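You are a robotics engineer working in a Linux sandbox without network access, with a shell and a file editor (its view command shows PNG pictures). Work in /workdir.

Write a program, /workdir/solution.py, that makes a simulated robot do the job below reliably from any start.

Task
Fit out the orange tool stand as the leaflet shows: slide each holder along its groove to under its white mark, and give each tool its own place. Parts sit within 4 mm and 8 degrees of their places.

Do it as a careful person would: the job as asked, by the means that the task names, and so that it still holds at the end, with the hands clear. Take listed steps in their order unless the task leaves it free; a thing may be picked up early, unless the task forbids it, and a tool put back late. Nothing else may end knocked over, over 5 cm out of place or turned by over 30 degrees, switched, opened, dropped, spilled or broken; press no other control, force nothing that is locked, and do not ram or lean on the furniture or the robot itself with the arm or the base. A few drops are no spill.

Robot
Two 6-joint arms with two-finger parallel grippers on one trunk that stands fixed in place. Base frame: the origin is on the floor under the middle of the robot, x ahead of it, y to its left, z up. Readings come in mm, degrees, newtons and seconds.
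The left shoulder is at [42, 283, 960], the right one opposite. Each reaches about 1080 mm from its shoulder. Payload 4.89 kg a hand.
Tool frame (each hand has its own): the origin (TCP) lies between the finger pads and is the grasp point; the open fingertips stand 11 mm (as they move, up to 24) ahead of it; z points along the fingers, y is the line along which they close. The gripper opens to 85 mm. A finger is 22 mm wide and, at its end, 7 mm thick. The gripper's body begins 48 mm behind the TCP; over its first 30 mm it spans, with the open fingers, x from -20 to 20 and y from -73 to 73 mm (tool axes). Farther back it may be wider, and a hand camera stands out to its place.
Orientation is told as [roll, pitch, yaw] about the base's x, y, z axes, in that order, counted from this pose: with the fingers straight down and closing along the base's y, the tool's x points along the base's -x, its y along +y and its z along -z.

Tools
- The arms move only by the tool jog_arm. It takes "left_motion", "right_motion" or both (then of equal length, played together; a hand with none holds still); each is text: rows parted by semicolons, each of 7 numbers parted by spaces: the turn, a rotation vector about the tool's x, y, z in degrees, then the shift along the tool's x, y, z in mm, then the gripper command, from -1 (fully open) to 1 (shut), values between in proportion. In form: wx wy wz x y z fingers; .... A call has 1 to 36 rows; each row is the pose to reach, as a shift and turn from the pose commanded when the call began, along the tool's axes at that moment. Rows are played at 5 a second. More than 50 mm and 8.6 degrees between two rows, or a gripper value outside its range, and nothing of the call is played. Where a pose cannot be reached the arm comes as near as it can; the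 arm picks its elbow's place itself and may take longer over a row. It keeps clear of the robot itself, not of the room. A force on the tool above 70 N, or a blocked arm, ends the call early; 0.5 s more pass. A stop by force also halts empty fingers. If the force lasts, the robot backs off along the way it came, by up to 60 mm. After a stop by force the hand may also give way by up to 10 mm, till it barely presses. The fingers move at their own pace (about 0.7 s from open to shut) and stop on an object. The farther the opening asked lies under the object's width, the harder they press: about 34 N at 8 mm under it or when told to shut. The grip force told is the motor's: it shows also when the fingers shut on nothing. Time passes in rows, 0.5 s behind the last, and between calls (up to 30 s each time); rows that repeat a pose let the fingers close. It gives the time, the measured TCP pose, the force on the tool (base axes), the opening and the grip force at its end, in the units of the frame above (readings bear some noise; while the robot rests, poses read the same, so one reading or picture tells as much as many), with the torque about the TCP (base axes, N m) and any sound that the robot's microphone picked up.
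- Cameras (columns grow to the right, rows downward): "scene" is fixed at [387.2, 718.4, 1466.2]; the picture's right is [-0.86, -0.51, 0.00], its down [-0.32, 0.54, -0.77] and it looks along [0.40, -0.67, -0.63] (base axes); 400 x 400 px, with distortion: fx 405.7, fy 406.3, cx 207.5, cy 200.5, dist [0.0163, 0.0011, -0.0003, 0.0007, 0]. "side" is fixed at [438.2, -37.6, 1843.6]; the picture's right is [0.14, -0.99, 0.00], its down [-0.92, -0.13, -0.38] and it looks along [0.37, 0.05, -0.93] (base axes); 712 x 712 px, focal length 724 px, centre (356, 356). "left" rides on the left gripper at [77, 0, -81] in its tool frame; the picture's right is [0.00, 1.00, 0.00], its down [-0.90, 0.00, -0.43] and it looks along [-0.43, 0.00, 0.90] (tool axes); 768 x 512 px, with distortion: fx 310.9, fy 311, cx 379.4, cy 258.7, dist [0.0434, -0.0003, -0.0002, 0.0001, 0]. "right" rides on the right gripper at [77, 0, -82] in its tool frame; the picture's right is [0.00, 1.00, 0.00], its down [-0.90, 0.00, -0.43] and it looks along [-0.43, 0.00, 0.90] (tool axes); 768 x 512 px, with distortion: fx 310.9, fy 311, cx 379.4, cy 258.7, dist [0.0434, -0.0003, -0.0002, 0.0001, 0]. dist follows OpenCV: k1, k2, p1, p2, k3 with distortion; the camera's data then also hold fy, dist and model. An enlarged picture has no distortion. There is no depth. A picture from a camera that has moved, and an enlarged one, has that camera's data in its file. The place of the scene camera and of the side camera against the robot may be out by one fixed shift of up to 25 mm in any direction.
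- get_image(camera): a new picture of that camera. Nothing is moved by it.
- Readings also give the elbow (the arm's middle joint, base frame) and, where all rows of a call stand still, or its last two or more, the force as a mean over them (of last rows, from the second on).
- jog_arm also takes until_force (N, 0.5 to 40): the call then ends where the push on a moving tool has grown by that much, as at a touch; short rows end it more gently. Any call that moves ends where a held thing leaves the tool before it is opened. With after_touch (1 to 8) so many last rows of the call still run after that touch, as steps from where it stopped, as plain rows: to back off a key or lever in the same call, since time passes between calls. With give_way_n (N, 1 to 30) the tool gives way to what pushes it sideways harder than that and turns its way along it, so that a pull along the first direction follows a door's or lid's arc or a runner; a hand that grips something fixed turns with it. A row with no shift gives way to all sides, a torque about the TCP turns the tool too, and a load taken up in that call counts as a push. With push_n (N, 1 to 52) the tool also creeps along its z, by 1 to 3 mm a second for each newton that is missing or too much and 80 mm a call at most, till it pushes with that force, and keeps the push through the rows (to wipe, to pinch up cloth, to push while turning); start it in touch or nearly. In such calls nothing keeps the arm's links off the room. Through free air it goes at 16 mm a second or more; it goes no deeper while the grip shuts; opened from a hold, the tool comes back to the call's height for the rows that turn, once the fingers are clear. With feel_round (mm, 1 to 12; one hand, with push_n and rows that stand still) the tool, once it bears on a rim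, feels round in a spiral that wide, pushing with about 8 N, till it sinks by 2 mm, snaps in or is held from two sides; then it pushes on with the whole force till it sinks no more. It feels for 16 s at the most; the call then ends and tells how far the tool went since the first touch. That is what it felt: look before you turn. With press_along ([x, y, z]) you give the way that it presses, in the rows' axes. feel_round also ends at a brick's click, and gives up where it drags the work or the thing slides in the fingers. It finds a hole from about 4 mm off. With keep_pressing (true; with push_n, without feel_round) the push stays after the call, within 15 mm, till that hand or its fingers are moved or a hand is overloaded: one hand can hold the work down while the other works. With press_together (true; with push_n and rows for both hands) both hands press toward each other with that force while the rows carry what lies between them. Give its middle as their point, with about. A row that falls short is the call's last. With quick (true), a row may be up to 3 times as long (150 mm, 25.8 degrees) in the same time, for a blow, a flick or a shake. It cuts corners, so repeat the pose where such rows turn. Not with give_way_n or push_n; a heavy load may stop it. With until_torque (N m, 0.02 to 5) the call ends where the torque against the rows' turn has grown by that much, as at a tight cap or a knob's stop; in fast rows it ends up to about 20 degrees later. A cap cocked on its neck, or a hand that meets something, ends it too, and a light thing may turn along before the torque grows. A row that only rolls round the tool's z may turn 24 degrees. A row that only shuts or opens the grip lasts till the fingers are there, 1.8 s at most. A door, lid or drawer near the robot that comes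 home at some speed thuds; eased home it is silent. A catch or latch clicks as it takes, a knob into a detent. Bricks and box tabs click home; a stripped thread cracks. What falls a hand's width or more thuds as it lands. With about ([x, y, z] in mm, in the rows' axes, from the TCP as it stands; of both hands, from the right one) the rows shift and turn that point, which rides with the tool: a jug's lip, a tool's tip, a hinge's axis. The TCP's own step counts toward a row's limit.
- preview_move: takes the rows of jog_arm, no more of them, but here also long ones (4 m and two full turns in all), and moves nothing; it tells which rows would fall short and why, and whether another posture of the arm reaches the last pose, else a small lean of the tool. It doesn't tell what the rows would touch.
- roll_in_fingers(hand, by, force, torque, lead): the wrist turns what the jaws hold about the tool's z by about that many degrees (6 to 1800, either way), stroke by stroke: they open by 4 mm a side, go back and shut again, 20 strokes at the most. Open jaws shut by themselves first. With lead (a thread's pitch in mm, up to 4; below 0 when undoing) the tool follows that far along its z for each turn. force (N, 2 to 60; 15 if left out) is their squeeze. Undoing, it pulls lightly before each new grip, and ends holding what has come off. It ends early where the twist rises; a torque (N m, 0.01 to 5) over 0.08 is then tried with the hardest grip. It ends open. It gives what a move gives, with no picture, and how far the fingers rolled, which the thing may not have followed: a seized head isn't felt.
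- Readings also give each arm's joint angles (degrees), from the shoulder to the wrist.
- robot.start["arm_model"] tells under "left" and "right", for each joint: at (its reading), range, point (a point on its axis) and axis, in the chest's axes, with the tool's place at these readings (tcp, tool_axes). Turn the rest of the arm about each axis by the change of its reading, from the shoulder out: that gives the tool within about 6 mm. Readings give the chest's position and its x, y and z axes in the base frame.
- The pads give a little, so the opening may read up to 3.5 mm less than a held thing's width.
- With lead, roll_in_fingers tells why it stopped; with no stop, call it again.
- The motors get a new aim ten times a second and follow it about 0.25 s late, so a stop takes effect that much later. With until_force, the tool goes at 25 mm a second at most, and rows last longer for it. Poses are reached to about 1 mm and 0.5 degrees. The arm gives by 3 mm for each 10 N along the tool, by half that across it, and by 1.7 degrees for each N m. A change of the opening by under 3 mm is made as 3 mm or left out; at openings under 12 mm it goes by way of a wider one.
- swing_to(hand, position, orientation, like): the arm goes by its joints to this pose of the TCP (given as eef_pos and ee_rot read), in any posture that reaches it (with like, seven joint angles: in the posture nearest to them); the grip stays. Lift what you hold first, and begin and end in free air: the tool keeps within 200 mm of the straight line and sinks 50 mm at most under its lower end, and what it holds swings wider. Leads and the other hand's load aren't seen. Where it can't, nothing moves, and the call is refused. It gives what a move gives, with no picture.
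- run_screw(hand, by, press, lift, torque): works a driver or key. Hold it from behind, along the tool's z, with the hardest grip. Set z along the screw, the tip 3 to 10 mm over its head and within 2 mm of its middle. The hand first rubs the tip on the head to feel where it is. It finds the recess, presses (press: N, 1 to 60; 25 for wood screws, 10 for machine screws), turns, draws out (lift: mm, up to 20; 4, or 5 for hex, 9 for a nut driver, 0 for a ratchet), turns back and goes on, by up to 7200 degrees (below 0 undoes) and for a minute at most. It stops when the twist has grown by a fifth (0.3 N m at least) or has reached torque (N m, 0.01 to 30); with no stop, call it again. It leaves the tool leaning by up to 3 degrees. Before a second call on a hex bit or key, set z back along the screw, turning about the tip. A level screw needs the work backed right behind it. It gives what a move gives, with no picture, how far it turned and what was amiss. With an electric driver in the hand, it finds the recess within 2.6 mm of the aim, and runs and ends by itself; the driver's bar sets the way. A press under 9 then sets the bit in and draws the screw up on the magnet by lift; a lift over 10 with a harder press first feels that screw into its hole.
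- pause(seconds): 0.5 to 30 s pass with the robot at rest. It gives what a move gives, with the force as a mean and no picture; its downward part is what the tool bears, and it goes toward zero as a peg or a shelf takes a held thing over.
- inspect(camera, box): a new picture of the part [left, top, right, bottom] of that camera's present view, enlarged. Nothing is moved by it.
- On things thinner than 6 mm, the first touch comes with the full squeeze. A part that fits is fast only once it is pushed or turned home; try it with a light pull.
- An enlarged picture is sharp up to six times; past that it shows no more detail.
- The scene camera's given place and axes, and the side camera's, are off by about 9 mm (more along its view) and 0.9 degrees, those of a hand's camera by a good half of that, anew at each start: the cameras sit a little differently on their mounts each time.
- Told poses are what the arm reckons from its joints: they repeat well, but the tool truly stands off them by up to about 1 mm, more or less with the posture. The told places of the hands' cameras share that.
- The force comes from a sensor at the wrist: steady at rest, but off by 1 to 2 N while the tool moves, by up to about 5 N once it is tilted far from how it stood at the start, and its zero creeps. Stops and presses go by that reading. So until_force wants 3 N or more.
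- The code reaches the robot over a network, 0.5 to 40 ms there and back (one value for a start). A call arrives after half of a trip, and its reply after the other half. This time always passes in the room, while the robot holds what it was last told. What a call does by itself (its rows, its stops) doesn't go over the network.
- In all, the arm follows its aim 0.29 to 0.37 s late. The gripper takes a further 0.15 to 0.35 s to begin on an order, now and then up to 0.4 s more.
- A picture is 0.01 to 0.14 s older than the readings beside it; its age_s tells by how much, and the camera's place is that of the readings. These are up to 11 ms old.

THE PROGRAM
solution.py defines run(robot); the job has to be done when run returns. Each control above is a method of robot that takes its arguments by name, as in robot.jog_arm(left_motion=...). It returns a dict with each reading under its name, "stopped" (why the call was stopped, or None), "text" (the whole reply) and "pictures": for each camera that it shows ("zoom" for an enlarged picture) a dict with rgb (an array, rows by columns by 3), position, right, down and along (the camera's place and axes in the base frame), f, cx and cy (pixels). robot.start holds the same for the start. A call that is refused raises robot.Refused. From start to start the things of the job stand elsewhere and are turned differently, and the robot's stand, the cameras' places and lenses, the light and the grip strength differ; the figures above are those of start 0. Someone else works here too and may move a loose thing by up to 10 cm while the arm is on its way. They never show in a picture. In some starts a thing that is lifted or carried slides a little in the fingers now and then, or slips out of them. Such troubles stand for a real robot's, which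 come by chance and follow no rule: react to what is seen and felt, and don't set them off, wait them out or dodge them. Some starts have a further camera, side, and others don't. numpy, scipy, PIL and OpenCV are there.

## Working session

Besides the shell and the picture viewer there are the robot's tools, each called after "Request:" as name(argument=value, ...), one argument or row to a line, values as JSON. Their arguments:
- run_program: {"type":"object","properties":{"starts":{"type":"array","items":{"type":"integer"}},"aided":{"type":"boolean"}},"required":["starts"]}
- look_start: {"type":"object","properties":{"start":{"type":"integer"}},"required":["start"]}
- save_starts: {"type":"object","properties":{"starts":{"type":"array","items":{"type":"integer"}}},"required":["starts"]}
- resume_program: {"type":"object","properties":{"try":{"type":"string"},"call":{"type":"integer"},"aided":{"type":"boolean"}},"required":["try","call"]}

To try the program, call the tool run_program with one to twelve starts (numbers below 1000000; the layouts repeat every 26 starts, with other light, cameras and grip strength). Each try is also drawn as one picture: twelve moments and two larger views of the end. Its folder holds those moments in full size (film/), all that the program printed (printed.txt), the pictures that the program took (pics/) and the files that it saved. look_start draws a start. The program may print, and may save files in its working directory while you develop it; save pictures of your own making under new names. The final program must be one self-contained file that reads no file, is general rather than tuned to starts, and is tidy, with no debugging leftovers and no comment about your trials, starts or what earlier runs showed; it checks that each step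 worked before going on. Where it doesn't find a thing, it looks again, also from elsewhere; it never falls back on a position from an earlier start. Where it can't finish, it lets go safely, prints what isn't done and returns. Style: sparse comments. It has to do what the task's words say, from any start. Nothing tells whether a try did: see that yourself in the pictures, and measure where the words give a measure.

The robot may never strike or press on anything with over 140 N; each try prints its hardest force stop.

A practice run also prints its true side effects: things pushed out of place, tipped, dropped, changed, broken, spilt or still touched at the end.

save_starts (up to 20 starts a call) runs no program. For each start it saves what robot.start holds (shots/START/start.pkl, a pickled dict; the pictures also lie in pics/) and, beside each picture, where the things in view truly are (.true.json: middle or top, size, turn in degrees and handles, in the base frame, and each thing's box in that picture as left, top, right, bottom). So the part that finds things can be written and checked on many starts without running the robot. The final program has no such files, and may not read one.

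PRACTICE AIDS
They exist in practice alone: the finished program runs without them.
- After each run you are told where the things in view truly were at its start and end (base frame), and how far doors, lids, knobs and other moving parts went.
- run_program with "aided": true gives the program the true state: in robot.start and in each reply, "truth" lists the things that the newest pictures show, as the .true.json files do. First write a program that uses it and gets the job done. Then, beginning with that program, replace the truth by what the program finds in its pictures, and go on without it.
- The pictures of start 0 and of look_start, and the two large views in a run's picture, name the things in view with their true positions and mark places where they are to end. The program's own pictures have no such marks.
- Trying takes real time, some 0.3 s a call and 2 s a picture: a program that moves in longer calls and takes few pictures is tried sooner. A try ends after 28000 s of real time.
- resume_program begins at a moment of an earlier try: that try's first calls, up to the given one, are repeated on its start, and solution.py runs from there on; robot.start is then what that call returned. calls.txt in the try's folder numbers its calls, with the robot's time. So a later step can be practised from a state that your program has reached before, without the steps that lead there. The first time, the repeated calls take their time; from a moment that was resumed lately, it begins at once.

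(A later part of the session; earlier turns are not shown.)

```bash
cd /workdir && ls -la . src runs shots && cat src/a_geom.py
```

```text
.:
total 64
drwxr-xr-x  7 agent agent 4096 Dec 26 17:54 .
drwxr-xr-x 22 root  root  4096 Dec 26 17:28 ..
-rw-r--r--  1 agent agent 3061 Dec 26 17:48 ba.py
-rw-r--r--  1 agent agent 1634 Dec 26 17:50 dev.py
-rw-r--r--  1 agent agent 3037 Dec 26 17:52 meas.py
-rw-r--r--  1 agent agent 1221 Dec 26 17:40 mont.py
drwxr-xr-x  2 agent agent 4096 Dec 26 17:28 pics
drwxr-xr-x  8 agent agent 4096 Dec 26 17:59 runs
drwxr-xr-x 18 agent agent 4096 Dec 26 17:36 shots
-rw-r--r--  1 agent agent 6117 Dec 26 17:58 solution.py
drwxr-xr-x  2 agent agent 4096 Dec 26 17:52 src
drwxr-xr-x  3 agent agent 4096 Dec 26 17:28 start0
-rw-r--r--  1 agent agent 1464 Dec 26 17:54 t1.py
-rw-r--r--  1 agent agent  367 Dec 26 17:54 t2.py
-rw-r--r--  1 agent agent  805 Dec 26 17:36 tr.py

runs:
total 32
drwxr-xr-x 8 agent agent 4096 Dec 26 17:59 .
drwxr-xr-x 7 agent agent 4096 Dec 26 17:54 ..
drwxr-xr-x 4 agent agent 4096 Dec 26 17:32 002_start0
drwxr-xr-x 4 agent agent 4096 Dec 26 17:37 004_start0
drwxr-xr-x 4 agent agent 4096 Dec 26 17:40 005_start0
drwxr-xr-x 4 agent agent 4096 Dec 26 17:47 006_start0
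drwxr-xr-x 4 agent agent 4096 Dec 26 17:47 006_start26
drwxr-xr-x 4 agent agent 4096 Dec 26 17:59 007_start0

shots:
total 72
drwxr-xr-x 18 agent agent 4096 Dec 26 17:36 .
drwxr-xr-x  7 agent agent 4096 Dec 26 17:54 ..
drwxr-xr-x  3 agent agent 4096 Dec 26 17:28 0
drwxr-xr-x  3 agent agent 4096 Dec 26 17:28 1
drwxr-xr-x  3 agent agent 4096 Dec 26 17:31 10
drwxr-xr-x  3 agent agent 4096 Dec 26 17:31 11
drwxr-xr-x  3 agent agent 4096 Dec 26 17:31 12
drwxr-xr-x  3 agent agent 4096 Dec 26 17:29 2
drwxr-xr-x  3 agent agent 4096 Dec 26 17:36 26
drwxr-xr-x  3 agent agent 4096 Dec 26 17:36 27
drwxr-xr-x  3 agent agent 4096 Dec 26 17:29 3
drwxr-xr-x  3 agent agent 4096 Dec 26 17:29 4
drwxr-xr-x  3 agent agent 4096 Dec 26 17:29 5
drwxr-xr-x  3 agent agent 4096 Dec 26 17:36 53
drwxr-xr-x  3 agent agent 4096 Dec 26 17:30 6
drwxr-xr-x  3 agent agent 4096 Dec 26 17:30 7
drwxr-xr-x  3 agent agent 4096 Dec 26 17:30 8
drwxr-xr-x  3 agent agent 4096 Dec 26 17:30 9

src:
total 28
drwxr-xr-x 2 agent agent 4096 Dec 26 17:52 .
drwxr-xr-x 7 agent agent 4096 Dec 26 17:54 ..
-rw-r--r-- 1 agent agent 6562 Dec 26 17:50 a_geom.py
-rw-r--r-- 1 agent agent 7184 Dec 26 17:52 c_vision.py
-rw-r--r-- 1 agent agent 3682 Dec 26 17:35 kin0.py
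"""Fits out the slatwall tool stand in the order of its leaflet. Lengths in mm, angles in degrees."""
import itertools

import cv2
import numpy as np
from scipy.spatial import ConvexHull
from scipy.spatial.transform import Rotation

HANDS = ("left", "right")
EX, EY, EZ = np.eye(3)


# ---------------------------------------------------------------- frames

def pose(R=None, p=(0, 0, 0)):
    T = np.eye(4)
    if R is not None:
        T[:3, :3] = R
    T[:3, 3] = p
    return T


def shift(x, y=None, z=None):
    return pose(None, x if y is None else (x, y, z))


def turn(axis, degrees):
    return pose(cv2.Rodrigues(np.radians(degrees) * np.asarray(axis, float))[0])


def twist(v):
    """Pose from a rotation vector in radians and a shift."""
    return pose(cv2.Rodrigues(np.array(v[:3], float))[0], v[3:])


def rotvec(R):
    return Rotation.from_matrix(R[:3, :3]).as_rotvec()


def inv(T):
    return pose(T[:3, :3].T, -T[:3, :3].T @ T[:3, 3])


def apply(T, points):
    return np.asarray(points, float) @ T[:3, :3].T + T[:3, 3]


def norm(v):
    return np.sqrt(np.sum(np.square(v), axis=-1))


def unit(v):
    return np.asarray(v, float) / np.maximum(norm(v), 1e-9)[..., None]


def angle(a, b):
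    return np.degrees(np.arccos(np.clip(unit(a) @ unit(b), -1, 1)))


def apart(A, B):
    """Distance and angle between two poses."""
    cos = (np.sum(A[:3, :3] * B[:3, :3]) - 1) / 2
    return norm(A[:3, 3] - B[:3, 3]), np.degrees(np.arccos(np.clip(cos, -1, 1)))


def blend(A, B, n):
    """n poses on the straight way from A (left out) to B."""
    w = rotvec(A[:3, :3].T @ B[:3, :3])
    return [pose(A[:3, :3] @ cv2.Rodrigues(w * s)[0], A[:3, 3] + s * (B[:3, 3] - A[:3, 3]))
            for s in np.arange(1, n + 1) / n]


def swing(a, b):
    """The least turn that takes direction a to direction b."""
    axis = np.cross(a, b)
    if norm(axis) < 1e-9:
        axis = np.cross(a, EX if abs(a[0]) < 0.9 else EY)
    return turn(unit(axis), angle(a, b))


# ---------------------------------------------------------------- shapes

class Solid:
    """A convex body with its faces, its edges and a bounding box or cylinder."""

    def __init__(self, points, frame=np.eye(4), round_=False):
        local = np.asarray(points, float)
        self.corners = apply(frame, local)
        hull = ConvexHull(self.corners)
        faces = hull.equations
        self.planes = np.unique(faces.round(3), axis=0)
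        self.edges = []
        for i, (triangle, others) in enumerate(zip(hull.simplices, hull.neighbors)):
            for k, j in enumerate(others):
                if j > i and faces[i, :3] @ faces[j, :3] < 0.9999:
                    self.edges.append((*np.delete(triangle, k), faces[i, :3], faces[j, :3]))
        low, high = local.min(0), local.max(0)
        self.frame, self.half, self.round = frame @ shift((low + high) / 2), (high - low) / 2, round_
        if round_:
            self.half[:2] = self.half[:2].max()


def box(x, y, z, frame=np.eye(4)):
    return Solid(list(itertools.product(x, y, z)), frame)


def ring(radius, z, sides=24):
    a = np.arange(sides) * 2 * np.pi / sides
    return np.c_[radius * np.cos(a), radius * np.sin(a), np.full(sides, float(z))]


def lathe(*profile, sides=24, frame=np.eye(4)):
    return Solid(np.vstack([ring(r, z, sides) for r, z in profile]), frame, True)


def outline(x, y, z, radius):
    """A level rectangle with rounded corners."""
    points = []
    for k, (i, j) in enumerate([(1, 1), (0, 1), (0, 0), (1, 0)]):
        a = np.radians(90 * k + np.linspace(0, 90, 5))
        middle = np.array([x[i] - radius * (2 * i - 1), y[j] - radius * (2 * j - 1), z])
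        points.append(middle + radius * np.c_[np.cos(a), np.sin(a), 0 * a])
    return np.vstack(points)


class Shape:
    """Convex solids and closed lines drawn on their faces, sampled along the edges."""

    def __init__(self, solids, lines=(), spacing=3.0, plain=()):
        self.solids = list(solids) + list(plain)
        corners, edges = [], []
        for solid in solids:
            edges += [(a + len(corners), b + len(corners), m, n) for a, b, m, n in solid.edges]
            corners += list(solid.corners)
        for points, normal in lines:
            k = len(corners)
            edges += [(k + i, k + (i + 1) % len(points), normal, normal) for i in range(len(points))]
            corners += list(points)
        self.corners = np.array(corners, float)
        self.extent = np.vstack([s.corners for s in self.solids])
        self.middle = (self.extent.min(0) + self.extent.max(0)) / 2
        self.radius = norm(self.extent - self.middle).max()
        if not edges:
            return
        a, b, m, n = (np.array(column) for column in zip(*edges))
        length = norm(self.corners[b] - self.corners[a])
        count = np.ceil(length / spacing).astype(int)
        edge = np.repeat(np.arange(len(a)), count)
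        self.share = np.concatenate([(np.arange(c) + 0.5) / c for c in count])[:, None]
        self.ends = a[edge], b[edge]
        self.points = self.corners[a[edge]] * (1 - self.share) + self.corners[b[edge]] * self.share
        self.along = unit(self.corners[b] - self.corners[a])[edge]
        self.normals = m[edge].astype(float), n[edge].astype(float)
        bend = np.sum(m * n, axis=1)[edge]
        self.sharp = (bend < 0.9) | (bend > 0.99999)
        self.weight = (length / count)[edge] / spacing

    def hides(self, eye, points, slack=0.4):
        """Which points lie behind or inside this shape, seen from eye (all in its own frame)."""
        hidden = np.zeros(len(points), bool)
        rays = points - eye
        reach = np.clip(rays @ (self.middle - eye) / np.sum(rays * rays, axis=1), 0, 1)
        near = np.flatnonzero(norm(eye + reach[:, None] * rays - self.middle) < self.radius)
        for solid in self.solids if len(near) else ():
            start = solid.planes[:, :3] @ eye + solid.planes[:, 3] + slack
            rate = rays[near] @ solid.planes[:, :3].T
            rate[np.abs(rate) < 1e-9] = 1e-9
            t = -start / rate
            enter = np.where(rate < 0, t, 0).max(axis=1)
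            leave = np.where(rate > 0, t, 1).min(axis=1)
            hidden[near] |= np.maximum(enter, 0) < np.minimum(leave, 1)
        return hidden

    def visible(self, eye):
        """Indices of the edge samples that show from eye."""
        a, b = (np.sum((eye - self.points) * n, axis=1) > 0 for n in self.normals)
        index = np.flatnonzero(np.where(self.sharp, a | b, a ^ b))
        return index[~self.hides(eye, self.points[index])]
```

```bash
cd /workdir && cat src/c_vision.py && cat src/kin0.py
```

```text
# ---------------------------------------------------------------- pictures

class View:
    """An undistorted picture, the told pose of its camera and the shapes that stood in front of it."""

    def __init__(self, picture, hand, mounts, screens=()):
        rgb = np.ascontiguousarray(picture["rgb"], np.uint8)
        self.f, self.centre = float(picture["f"]), np.array([picture["cx"], picture["cy"]], float)
        if "dist" in picture:
            K = np.array([[self.f, 0, self.centre[0]], [0, self.f, self.centre[1]], [0, 0, 1]])
            rgb = cv2.undistort(rgb, K, np.array(picture["dist"], float))
        axes = np.column_stack([picture[k] for k in ("right", "down", "along")])
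        self.told = pose(Rotation.from_matrix(axes).as_matrix(), picture["position"])
        self.hand, self.mounts, self.screens, self.rgb = hand, mounts, list(screens), rgb
        self.size = np.array(rgb.shape[1::-1])
        r, g, b = cv2.split(cv2.GaussianBlur(rgb.astype(np.float32), (0, 0), 0.7))
        r, g, b = (np.sqrt(c + 4) * 16 for c in (r, g, b))
        self.tone = cv2.merge([(r + 2 * g + b) / 4, 1.2 * (r - g), 0.8 * ((r + g) / 2 - b)]).astype(np.float16)

    @property
    def T(self):
        return self.told @ self.mounts[self.hand]

    def project(self, points):
        local = apply(inv(self.T), points)
        return local[..., :2] / np.maximum(local[..., 2:], 1.0) * self.f + self.centre

    def shows(self, points, others=(), border=4):
        """Which points are in the picture and not behind the hand or the other things."""
        pixels = self.project(points)
        seen = np.all((pixels > border) & (pixels < self.size - 1 - border), axis=1)
        eye = self.T[:3, 3]
        seen &= (points - eye) @ self.T[:3, 2] > 20
        for things, slack in (self.screens, -1.5), (others, 0.6):
            for shape, T in things:
                index, back = np.flatnonzero(seen), inv(T)
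                seen[index] = ~shape.hides(apply(back, eye), apply(back, points[index]), slack)
        return seen


def sample(image, pixels):
    flat = pixels.reshape(-1, 2).astype(np.float32)
    padded = np.resize(flat, (-(-len(flat) // 1024), 1024, 2))
    values = cv2.remap(image, padded, None, cv2.INTER_LINEAR, borderMode=cv2.BORDER_REPLICATE)
    return values.reshape(-1, *image.shape[2:])[:len(flat)].reshape(pixels.shape[:-1] + image.shape[2:])


class Match:
    """The picture edges that lie near the edges of a posed shape."""

    def __init__(self, view, shape, T, others, reach):
        self.view = view
        index = shape.visible(apply(inv(T), view.T[:3, 3]))
        index = index[view.shows(apply(T, shape.points[index]), others)]
        world = apply(T, shape.points[index])
        pixels = view.project(world)
        tangent = view.project(world + shape.along[index] @ T[:3, :3].T) - pixels
        scale = view.f / np.maximum(norm(world - view.T[:3, 3]), 1)
        keep = norm(tangent) > 0.15 * scale
        self.index, self.points, self.pixels = index[keep], shape.points[index[keep]], pixels[keep]
        self.weight = (shape.weight[index] * np.minimum(norm(tangent) / scale, 1))[keep]
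        if not keep.any():
            return
        self.scale = np.median(scale)
        tangent = unit(tangent[keep])
        self.normal = tangent[:, ::-1] * (1, -1)
        half = int(np.clip(reach * self.scale, 3, 40)) + 2
        steps = np.arange(-half, half + 1)
        line = self.pixels[:, None] + steps[None, :, None] * self.normal[:, None]
        tone = view.tone.astype(np.float32)
        profile = sum(sample(tone, line + k * tangent[:, None]) for k in (-3, -1.5, 0, 1.5, 3)) / 5
        slope = norm(profile[:, 2:] - profile[:, :-2]) / 2
        before, here, after = slope[:, :-2], slope[:, 1:-1], slope[:, 2:]
        peak = np.where((here >= before) & (here > after), here, 0)
        fine = 0.5 * (before - after) / np.minimum(before - 2 * here + after, -1e-6)
        best = np.argsort(-peak, axis=1)[:, :5]
        self.offset = np.take_along_axis(steps[2:-2] + np.clip(fine, -0.5, 0.5), best, 1)
        floor = max(2.2 * np.percentile(slope, 35), 1.2)
        contrast = np.maximum(np.take_along_axis(peak, best, 1) / floor - 0.6, 0) ** 2
        self.strength = contrast / (1 + contrast)

    def pull(self, points, spread):
        """Per sample: the way to the likeliest edge in pixels, and the trust in it."""
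        moved = np.sum((self.view.project(points) - self.pixels) * self.normal, axis=1)
        miss = self.offset - moved[:, None]
        sigma = max(spread * self.scale, 0.8)
        chance = self.strength * np.exp(-0.5 * (miss / sigma) ** 2)
        total = chance.sum(axis=1) + 1e-9
        return (chance * miss).sum(axis=1) / total, self.weight * total / (total + 0.15), chance.max(axis=1)

    def slopes(self, points):
        """How the pixel offsets change with the points' places in the world."""
        T = self.view.T
        local = apply(inv(T), points)
        slope = np.c_[self.normal, -np.sum(self.normal * local[:, :2], axis=1) / local[:, 2]]
        return slope * (self.view.f / local[:, 2:]) @ T[:3, :3].T


def matches(views, shape, T, others, reach):
    found = [Match(view, shape, T, others, reach) for view in views]
    return [m for m in found if len(m.index) >= 6]


def agreement(found, T, spread=0.5):
    """The share of the shape's edges that the pictures confirm."""
    total = sum(m.weight.sum() for m in found)
    return sum(m.weight @ m.pull(apply(T, m.points), spread)[2] for m in found) / (total + 3.0)


def fit(views, shape, T, freedom, others=(), spreads=(3.0, 1.2, 0.5), pivot=None):
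    """Moves a shape onto its edges. freedom has a column for each twist about the pivot that may happen."""
    found, state = [], np.zeros(freedom.shape[1])
    pivot = shape.middle if pivot is None else pivot
    for spread in spreads:
        found = matches(views, shape, T, others, 2.5 * spread)
        if not found:
            return T, 0.0
        for _ in range(10):
            centre = apply(T, pivot)
            H, g = np.eye(len(state)), -state
            for m in found:
                points = apply(T, m.points)
                miss, trust, _ = m.pull(points, spread)
                slope = m.slopes(points)
                J = np.c_[np.cross(points - centre, slope), slope] @ freedom
                trust = trust / (1 + (0.3 * m.scale) ** 2)
                H, g = H + J.T @ (J * trust[:, None]), g + J.T @ (trust * miss)
            step = 1.3 * np.linalg.solve(H, g)
            state = state + step
            move = freedom @ step
            T = shift(centre) @ twist(move) @ shift(-centre) @ T
            if norm(move[3:]) + shape.radius * norm(move[:3]) < 0.02 * spread:
                break
    return T, agreement(found, T)


def freedoms(turns=(), shifts=()):
    """Columns for fit from (axis, degrees) and (axis, mm) pairs."""
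    return np.array([np.r_[np.radians(a) * np.asarray(v), 0, 0, 0] for v, a in turns]
                    + [np.r_[0, 0, 0, s * np.asarray(v)] for v, s in shifts]).T


LEVEL = freedoms([(EZ, 20)], [(EX, 20), (EY, 20)])
FREE = freedoms([(v, 10) for v in np.eye(3)], [(v, 10) for v in np.eye(3)])
import numpy as np
from scipy.spatial.transform import Rotation as Rot
R0 = np.diag([-1.0, 1.0, -1.0])
def pose(R=None, p=(0,0,0)):
    T=np.eye(4)
    if R is not None: T[:3,:3]=R
    T[:3,3]=p
    return T
def inv(T):
    return pose(T[:3,:3].T, -T[:3,:3].T@T[:3,3])
def rot(ax,deg):
    return Rot.from_euler(ax,deg,degrees=True).as_matrix()
def read_pose(r,h):
    return pose(Rot.from_euler('xyz',r[h+'_ee_rot'],degrees=True).as_matrix()@R0, r[h+'_eef_pos'])
MIR=np.diag([1.,-1,1,1])
def fk(h,q):
    q1,q2,q4,q5,q6,q7=np.radians(q)
    u=np.array([np.cos(q1),-np.sin(q1),0]); v=np.array([np.sin(q1),np.cos(q1),0]); z=np.array([0,0,1.])
    B=np.array([60,420,960.])
    E=B+425*(np.sin(q2)*u+np.cos(q2)*z)
    P=E+392*(np.sin(q2+q4)*u+np.cos(q2+q4)*z)
    a=q2+q4-q5
    w=np.cos(a)*u-np.sin(a)*z; d=-(np.sin(a)*u+np.cos(a)*z)
    W=P-134*v+100*w
    tz=np.sin(q6)*d-np.cos(q6)*v
    x0=-w; y0=np.cross(tz,x0)
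    tx=np.cos(q7)*x0-np.sin(q7)*y0
    T=pose(np.c_[tx,np.cross(tz,tx),tz],W+242*tz)
    return T if h=='left' else MIR@T@MIR
LO=np.array([-170,-95,2,-66,-170,-175.]);HI=np.array([170,112,164,273,170,175.])
def ik(h,T,s=1):
    if h!='left': T=MIR@T@MIR
    tz=T[:3,2];tx=T[:3,0]
    W=T[:3,3]-242*tz-[60,420,960]
    r=np.hypot(W[0],W[1])
    if r<135: return None
    q1=-np.arctan2(W[1],W[0])-np.arcsin(134/r)
    u=np.array([np.cos(q1),-np.sin(q1),0]); v=np.array([np.sin(q1),np.cos(q1),0]); z=np.array([0,0,1.])
    q6=s*np.arccos(np.clip(-tz@v,-1,1))
    a=np.arctan2(-s*tz@u,-s*tz@z)
    w=np.cos(a)*u-np.sin(a)*z
    x0=-w;y0=np.cross(tz,x0)
    q7=np.arctan2(-tx@y0,tx@x0)
    P=W-100*w; pu,pz=P@u,P[2]
    c=(pu*pu+pz*pz-425**2-392**2)/(2*425*392)
    if abs(c)>1: return None
    q4=np.arccos(c)
    q2=np.arctan2(pu,pz)-np.arctan2(392*np.sin(q4),425+392*np.cos(q4))
    q=np.degrees([q1,q2,q4,q2+q4-a,q6,q7])
    q[3]=(q[3]+66)%360-66
    return q if np.all(q>=LO) and np.all(q<=HI) else None
def q_of(r,h):
    return np.delete(np.array(r[h+'_joint angles'],float),2)
CAM=pose(np.array([[0,1,0],[-0.903,0,-0.4297],[-0.4297,0,0.903]]).T,[77,0,-81])
def look_pose(eye,target,down):
    z=np.array(target,float)-eye; z/=np.linalg.norm(z)
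    x=np.cross(down,z); x/=np.linalg.norm(x)
    T=pose(np.c_[x,np.cross(z,x),z],eye)@inv(CAM)
    T[:3,:3]=Rot.from_matrix(T[:3,:3]).as_matrix()
    return T
class R:
    def __init__(s,robot):
        s.robot=robot; s.r=robot.start; s.g={'left':-1,'right':-1}
    def T(s,h): return read_pose(s.r,h)
    def rows(s,h,Ts,**kw):
        for i in range(0,len(Ts),36):
            I=inv(s.T(h)); out=[]
            for T in Ts[i:i+36]:
                D=I@T
                out.append(' '.join('%.3f'%x for x in [*Rot.from_matrix(D[:3,:3]).as_rotvec(degrees=True),*D[:3,3],s.g[h]]))
            s.r=s.robot.jog_arm(**{h+'_motion':';'.join(out)},**kw)
            if s.r['stopped']: print('stopped',s.r['stopped']); break
        return s.r
    def line(s,h,T,step=45,**kw):
        A=s.T(h); rv=Rot.from_matrix(A[:3,:3].T@T[:3,:3]).as_rotvec()
        n=int(max(np.linalg.norm(T[:3,3]-A[:3,3])/step,np.degrees(np.linalg.norm(rv))/7.5))+1
        return s.rows(h,[pose(A[:3,:3]@Rot.from_rotvec(rv*k/n).as_matrix(),A[:3,3]+(T[:3,3]-A[:3,3])*k/n) for k in range(1,n+1)],**kw)
    def joint(s,h,q):
        q0=q_of(s.r,h); n=1
        while True:
            Ts=[fk(h,q0+(q-q0)*k/n) for k in range(n+1)]
            if all(np.linalg.norm(a[:3,3]-b[:3,3])<42 and np.degrees(Rot.from_matrix(a[:3,:3].T@b[:3,:3]).magnitude())<7.5 for a,b in zip(Ts,Ts[1:])): break
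            n+=1
        return s.rows(h,Ts[1:])
    def grip(s,h,g):
        s.g[h]=g
        s.r=s.robot.jog_arm(**{h+'_motion':f'0 0 0 0 0 0 {g}'}); return s.r
```

```bash
cd /workdir && cat tr.py dev.py meas.py mont.py && python3 tr.py 0 1 2
```

```text
import json,glob,pickle,sys
def truth(s):
    d={}
    for f in glob.glob(f'/workdir/shots/{s}/pics/*.true.json'):
        for t in json.load(open(f))['things']:
            d[(t['name'],tuple(t['centre']))]=t
    return list(d.values())
if __name__=='__main__':
  for s in map(int,sys.argv[1:]):
    st=pickle.load(open(f'shots/{s}/start.pkl','rb'))
    print('---',s,st['left_eef_pos'],st['right_eef_pos'],st['left_ee_rot'],st['right_ee_rot'],st['chest position'],list(st['pictures']), st['pictures']['left']['f'],st['pictures']['left']['rgb'].shape,st['pictures']['scene']['rgb'].shape, st['pictures']['scene']['position'])
    print('; '.join(f"{t['name'].replace('slatwall ','').replace('small ','')} {[int(c) for c in t['centre']]} {t['yaw']:.0f}" for t in sorted(truth(s),key=lambda t:t['name'])))
import sys,glob,json,cv2,pickle
import numpy as np
sys.path.insert(0,'/workdir/src')
import ba
X0=pickle.load(open('/tmp/X0.pkl','rb'))
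_V=None
def V0():
    global _V
    if _V is None:
        _V={v['id']:v for v in ba.views(ba.S0)}
        for v in _V.values(): v['T']=v['T']@X0[v['h']]
    return _V
def ray(id,u,v_,flip=True):
    v=V0()[id]
    if flip: u,v_=767-u,511-v_
    d=v['T'][:3,:3]@np.r_[(np.array([u,v_])-v['c'])/v['f'],1]
    return v['T'][:3,3],d/np.linalg.norm(d)
def onplane(id,u,v,ax,val,flip=True):
    o,d=ray(id,u,v,flip); return np.round(o+d*(val-o[ax])/d[ax],1)
def tri(*obs):
    A=np.zeros((3,3));b=np.zeros(3)
    for o,d in [ray(*x) for x in obs]:
        M=np.eye(3)-np.outer(d,d);A+=M;b+=M@o
    return np.round(np.linalg.solve(A,b),1)
def ortho(id,O,U,W,nu,nw,res,grid=10,gamma=0.7):
    v=V0()[id]
    uu,ww=np.meshgrid(np.arange(int(nu/res))*res,np.arange(int(nw/res))*res)
    P=np.array(O,float)+uu[...,None]*np.array(U)+ww[...,None]*np.array(W)
    c=(P-v['T'][:3,3])@v['T'][:3,:3]
    m=(c[...,:2]/np.maximum(c[...,2:],1)*v['f']+v['c']).astype(np.float32)
    im=cv2.remap(v['im'],m[...,0],m[...,1],cv2.INTER_CUBIC)
    im=(255*(im/255.)**gamma).astype(np.uint8)
    if grid:
        for k in np.arange(0,nu,grid):
            cv2.line(im,(int(k/res),0),(int(k/res),6),(0,255,255),1); cv2.putText(im,'%d'%abs((np.array(O)+k*np.array(U))@U),(int(k/res)-10,18),0,0.35,(0,255,255))
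        for k in np.arange(0,nw,grid):
            cv2.line(im,(0,int(k/res)),(6,int(k/res)),(0,255,255),1); cv2.putText(im,'%d'%abs((np.array(O)+k*np.array(W))@W),(8,int(k/res)+4),0,0.35,(0,255,255))
    return im
exec(open('/workdir/src/a_geom.py').read()); exec(open('/workdir/src/c_vision.py').read())
import dev
from mont import mont
def mkview(id):
    v=dev.V0()[id]; T=v['T']
    return View(dict(rgb=v['im'][...,::-1],f=v['f'],cx=v['c'][0],cy=v['c'][1],right=T[:3,0],down=T[:3,1],along=T[:3,2],position=T[:3,3]),'x',{'x':np.eye(4)})
def overlay(view,shape,T,others=(),crop=True,size=500):
    im=(255*(view.rgb[...,::-1]/255.)**0.7).astype(np.uint8).copy()
    i=shape.visible(apply(inv(T),view.T[:3,3])); P=apply(T,shape.points[i]); P=P[view.shows(P,others)]
    px=view.project(P)
    lo=np.maximum(px.min(0)-15,0).astype(int) if crop and len(px) else np.zeros(2,int); hi=np.minimum(px.max(0)+15,view.size).astype(int) if crop and len(px) else view.size
    s=size/max(hi-lo); im=cv2.resize(im[lo[1]:hi[1],lo[0]:hi[0]],None,fx=s,fy=s,interpolation=cv2.INTER_CUBIC)
    for p in (px-lo+0.5)*s-0.5: cv2.circle(im,(int(p[0]*16),int(p[1]*16)),14,(0,255,0),-1,cv2.LINE_AA,4)
    return im[::-1,::-1].copy()
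def pfit(build,p0,items,fixed=(),spreads=(2,1,0.6,0.4,0.25,0.25)):
    """items: list of (T0, view ids); per-view nuisance shift"""
    names=[k for k in p0 if k not in fixed]; p=dict(p0)
    Ts=[T for T,_ in items]; Vs=[[mkview(i) for i in ids] for _,ids in items]
    for k in range(len(Ts)): Ts[k],_=fit(Vs[k],build(p),Ts[k],LEVEL,spreads=(3,2,1))
    nv=sum(len(v) for v in Vs); n=len(names); N=n+6*len(Ts)+3*nv; nus=np.zeros((nv,3))
    for sp in spreads:
      for rep in range(2):
        sh=build(p); D=[]
        for k in names:
            q=dict(p); q[k]+=0.01; D.append((build(q).corners-sh.corners)/0.01)
        D=np.array(D); D=D[:,sh.ends[0]]*(1-sh.share)+D[:,sh.ends[1]]*sh.share
        H=np.eye(N)*1e-3; g=np.zeros(N); vi=0
        for a in range(n): H[a,a]=1/1.5**2; g[a]=(p0[names[a]]-p[names[a]])/1.5**2
        for k,T in enumerate(Ts):
            for v in Vs[k]:
                Tv=shift(nus[vi])@T
                m=Match(v,sh,Tv,(),2.5*sp); o=n+6*len(Ts)+3*vi
                H[o:o+3,o:o+3]+=np.eye(3)/0.1**2; g[o:o+3]-=nus[vi]/0.1**2
                if len(m.index)>5:
                    P=apply(Tv,m.points); miss,tr,_=m.pull(P,sp); sl=m.slopes(P); tr=tr/(1+(0.15*m.scale)**2)
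                    J=np.zeros((len(P),N)); J[:,:n]=np.einsum('aij,ij->ia',D[:,m.index]@T[:3,:3].T,sl)
                    J[:,n+6*k:n+6*k+6]=np.c_[np.cross(P-T[:3,3],sl),sl]; J[:,o:o+3]=sl
                    H+=J.T@(J*tr[:,None]); g+=J.T@(tr*miss)
                vi+=1
        d=np.linalg.solve(H,g)
        for a in range(n): p[names[a]]+=d[a]
        for k in range(len(Ts)): c=Ts[k][:3,3]; Ts[k]=shift(c)@twist(d[n+6*k:n+6*k+6])@shift(-c)@Ts[k]
        nus+=d[n+6*len(Ts):].reshape(-1,3)
    print({k:round(float(v),2) for k,v in p.items()})
    for T in Ts: print('  ',np.round(T[:3,3],1),np.round(Rotation.from_matrix(T[:3,:3]).as_euler('xyz',degrees=True),1))
    sh=build(p); ims=[]; vi=0
    for k,T in enumerate(Ts):
        for v in Vs[k]: ims.append(overlay(v,sh,shift(nus[vi])@T,size=380)); vi+=1
    return p,Ts,ims
import sys,cv2,numpy as np,os
def mont(files,out,cols=2,scale=1.0,flip=False,gamma=1.0):
    ims=[]
    for f in files:
        im=cv2.imread(f) if isinstance(f,str) else f
        if flip: im=im[::-1,::-1].copy()
        if gamma!=1: im=(255*(im/255.)**gamma).astype(np.uint8)
        if scale!=1: im=cv2.resize(im,None,fx=scale,fy=scale,interpolation=cv2.INTER_AREA)
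        if isinstance(f,str): cv2.putText(im,os.path.basename(f),(5,15),0,0.5,(255,255,0),1)
        ims.append(im)
    h=max(i.shape[0] for i in ims);w=max(i.shape[1] for i in ims)
    rows=(len(ims)+cols-1)//cols
    M=np.zeros((rows*h,cols*w,3),np.uint8)
    for k,im in enumerate(ims): M[k//cols*h:k//cols*h+im.shape[0],k%cols*w:k%cols*w+im.shape[1]]=im
    cv2.imwrite(out,M)
if __name__=='__main__':
    import argparse,glob
    a=argparse.ArgumentParser();a.add_argument('run');a.add_argument('n',nargs='+');a.add_argument('-c',type=int,default=2);a.add_argument('-s',type=float,default=1);a.add_argument('-f',action='store_true');a.add_argument('-g',type=float,default=1);a.add_argument('-o',default='/tmp/m.png')
    a=a.parse_args()
    mont([glob.glob(f'/workdir/runs/{a.run}*/pics/{int(n):03d}_*.png')[0] for n in a.n],a.o,a.c,a.s,a.f,a.g)
--- 0 [513.1, 226.1, 1194.1] [455.1, -134.0, 1191.2] [0.0, 0.0, 0.0] [0.0, -0.1, 0.1] [-0.1, -0.1, 960.0] ['scene', 'right', 'left', 'side'] 310.9 (512, 768, 3) (400, 400, 3) [ 387.2  718.4 1466.2]
beech tool rack [761, 350, 766] -112; black cup centre [904, 299, 779] 125; black pocket [702, -225, 766] -130; blue file [739, 140, 751] -95; gold ring centre [770, 451, 777] 123; green scriber [733, 207, 751] -90; red bradawl [812, -36, 751] -111; silver cone centre [685, 251, 780] 176; peg [663, 14, 763] -104; peg [796, -136, 763] -85; cork block [842, -244, 754] 3; sanding disc [783, -365, 795] -90; walnut centre rack [638, 399, 766] 64; yellow tape roll [656, -357, 752] 137
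--- 1 [508.5, 237.2, 1156.2] [581.6, -156.9, 1115.4] [0.0, 0.0, -0.1] [0.1, 0.0, 0.0] [0.2, -0.0, 960.0] ['scene', 'right', 'left', 'side'] 310.9 (512, 768, 3) (400, 400, 3) [ 616.5 -523.1 1674.7]
beech tool rack [875, 336, 766] -75; black cup centre [892, 440, 779] -153; black pocket [754, -200, 766] -117; blue file [824, 94, 751] -90; gold ring centre [925, 200, 782] -38; green scriber [820, 148, 751] -88; red bradawl [911, 42, 751] -92; silver cone centre [1070, 55, 780] 82; peg [766, -31, 763] -71; peg [870, -57, 763] -96; cork block [977, -313, 754] -6; sanding disc [883, -365, 795] -90; walnut centre rack [790, 277, 766] -89; yellow tape roll [767, -357, 752] 137
--- 2 [589.8, 354.6, 1102.4] [531.8, -176.9, 1154.6] [0.0, 0.0, 0.1] [0.0, 0.0, 0.0] [-0.0, 0.2, 959.9] ['scene', 'right', 'left', 'side'] 310.9 (512, 768, 3) (400, 400, 3) [ 674.4  713.6 1597.7]
beech tool rack [757, 454, 766] -82; black cup centre [836, 37, 779] 176; black pocket [903, -182, 766] 162; blue file [727, 193, 751] -97; gold ring centre [912, 366, 777] 4; green scriber [722, 276, 751] -78; red bradawl [703, 129, 751] -90; silver cone centre [645, 341, 780] -92; peg [804, -25, 763] -77; peg [739, 63, 763] -71; cork block [720, -105, 754] 14; sanding disc [783, -265, 795] -90; walnut centre rack [661, 457, 766] -79; walnut segment [660, 614, 751] -87; yellow tape roll [687, -226, 752] -31
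```

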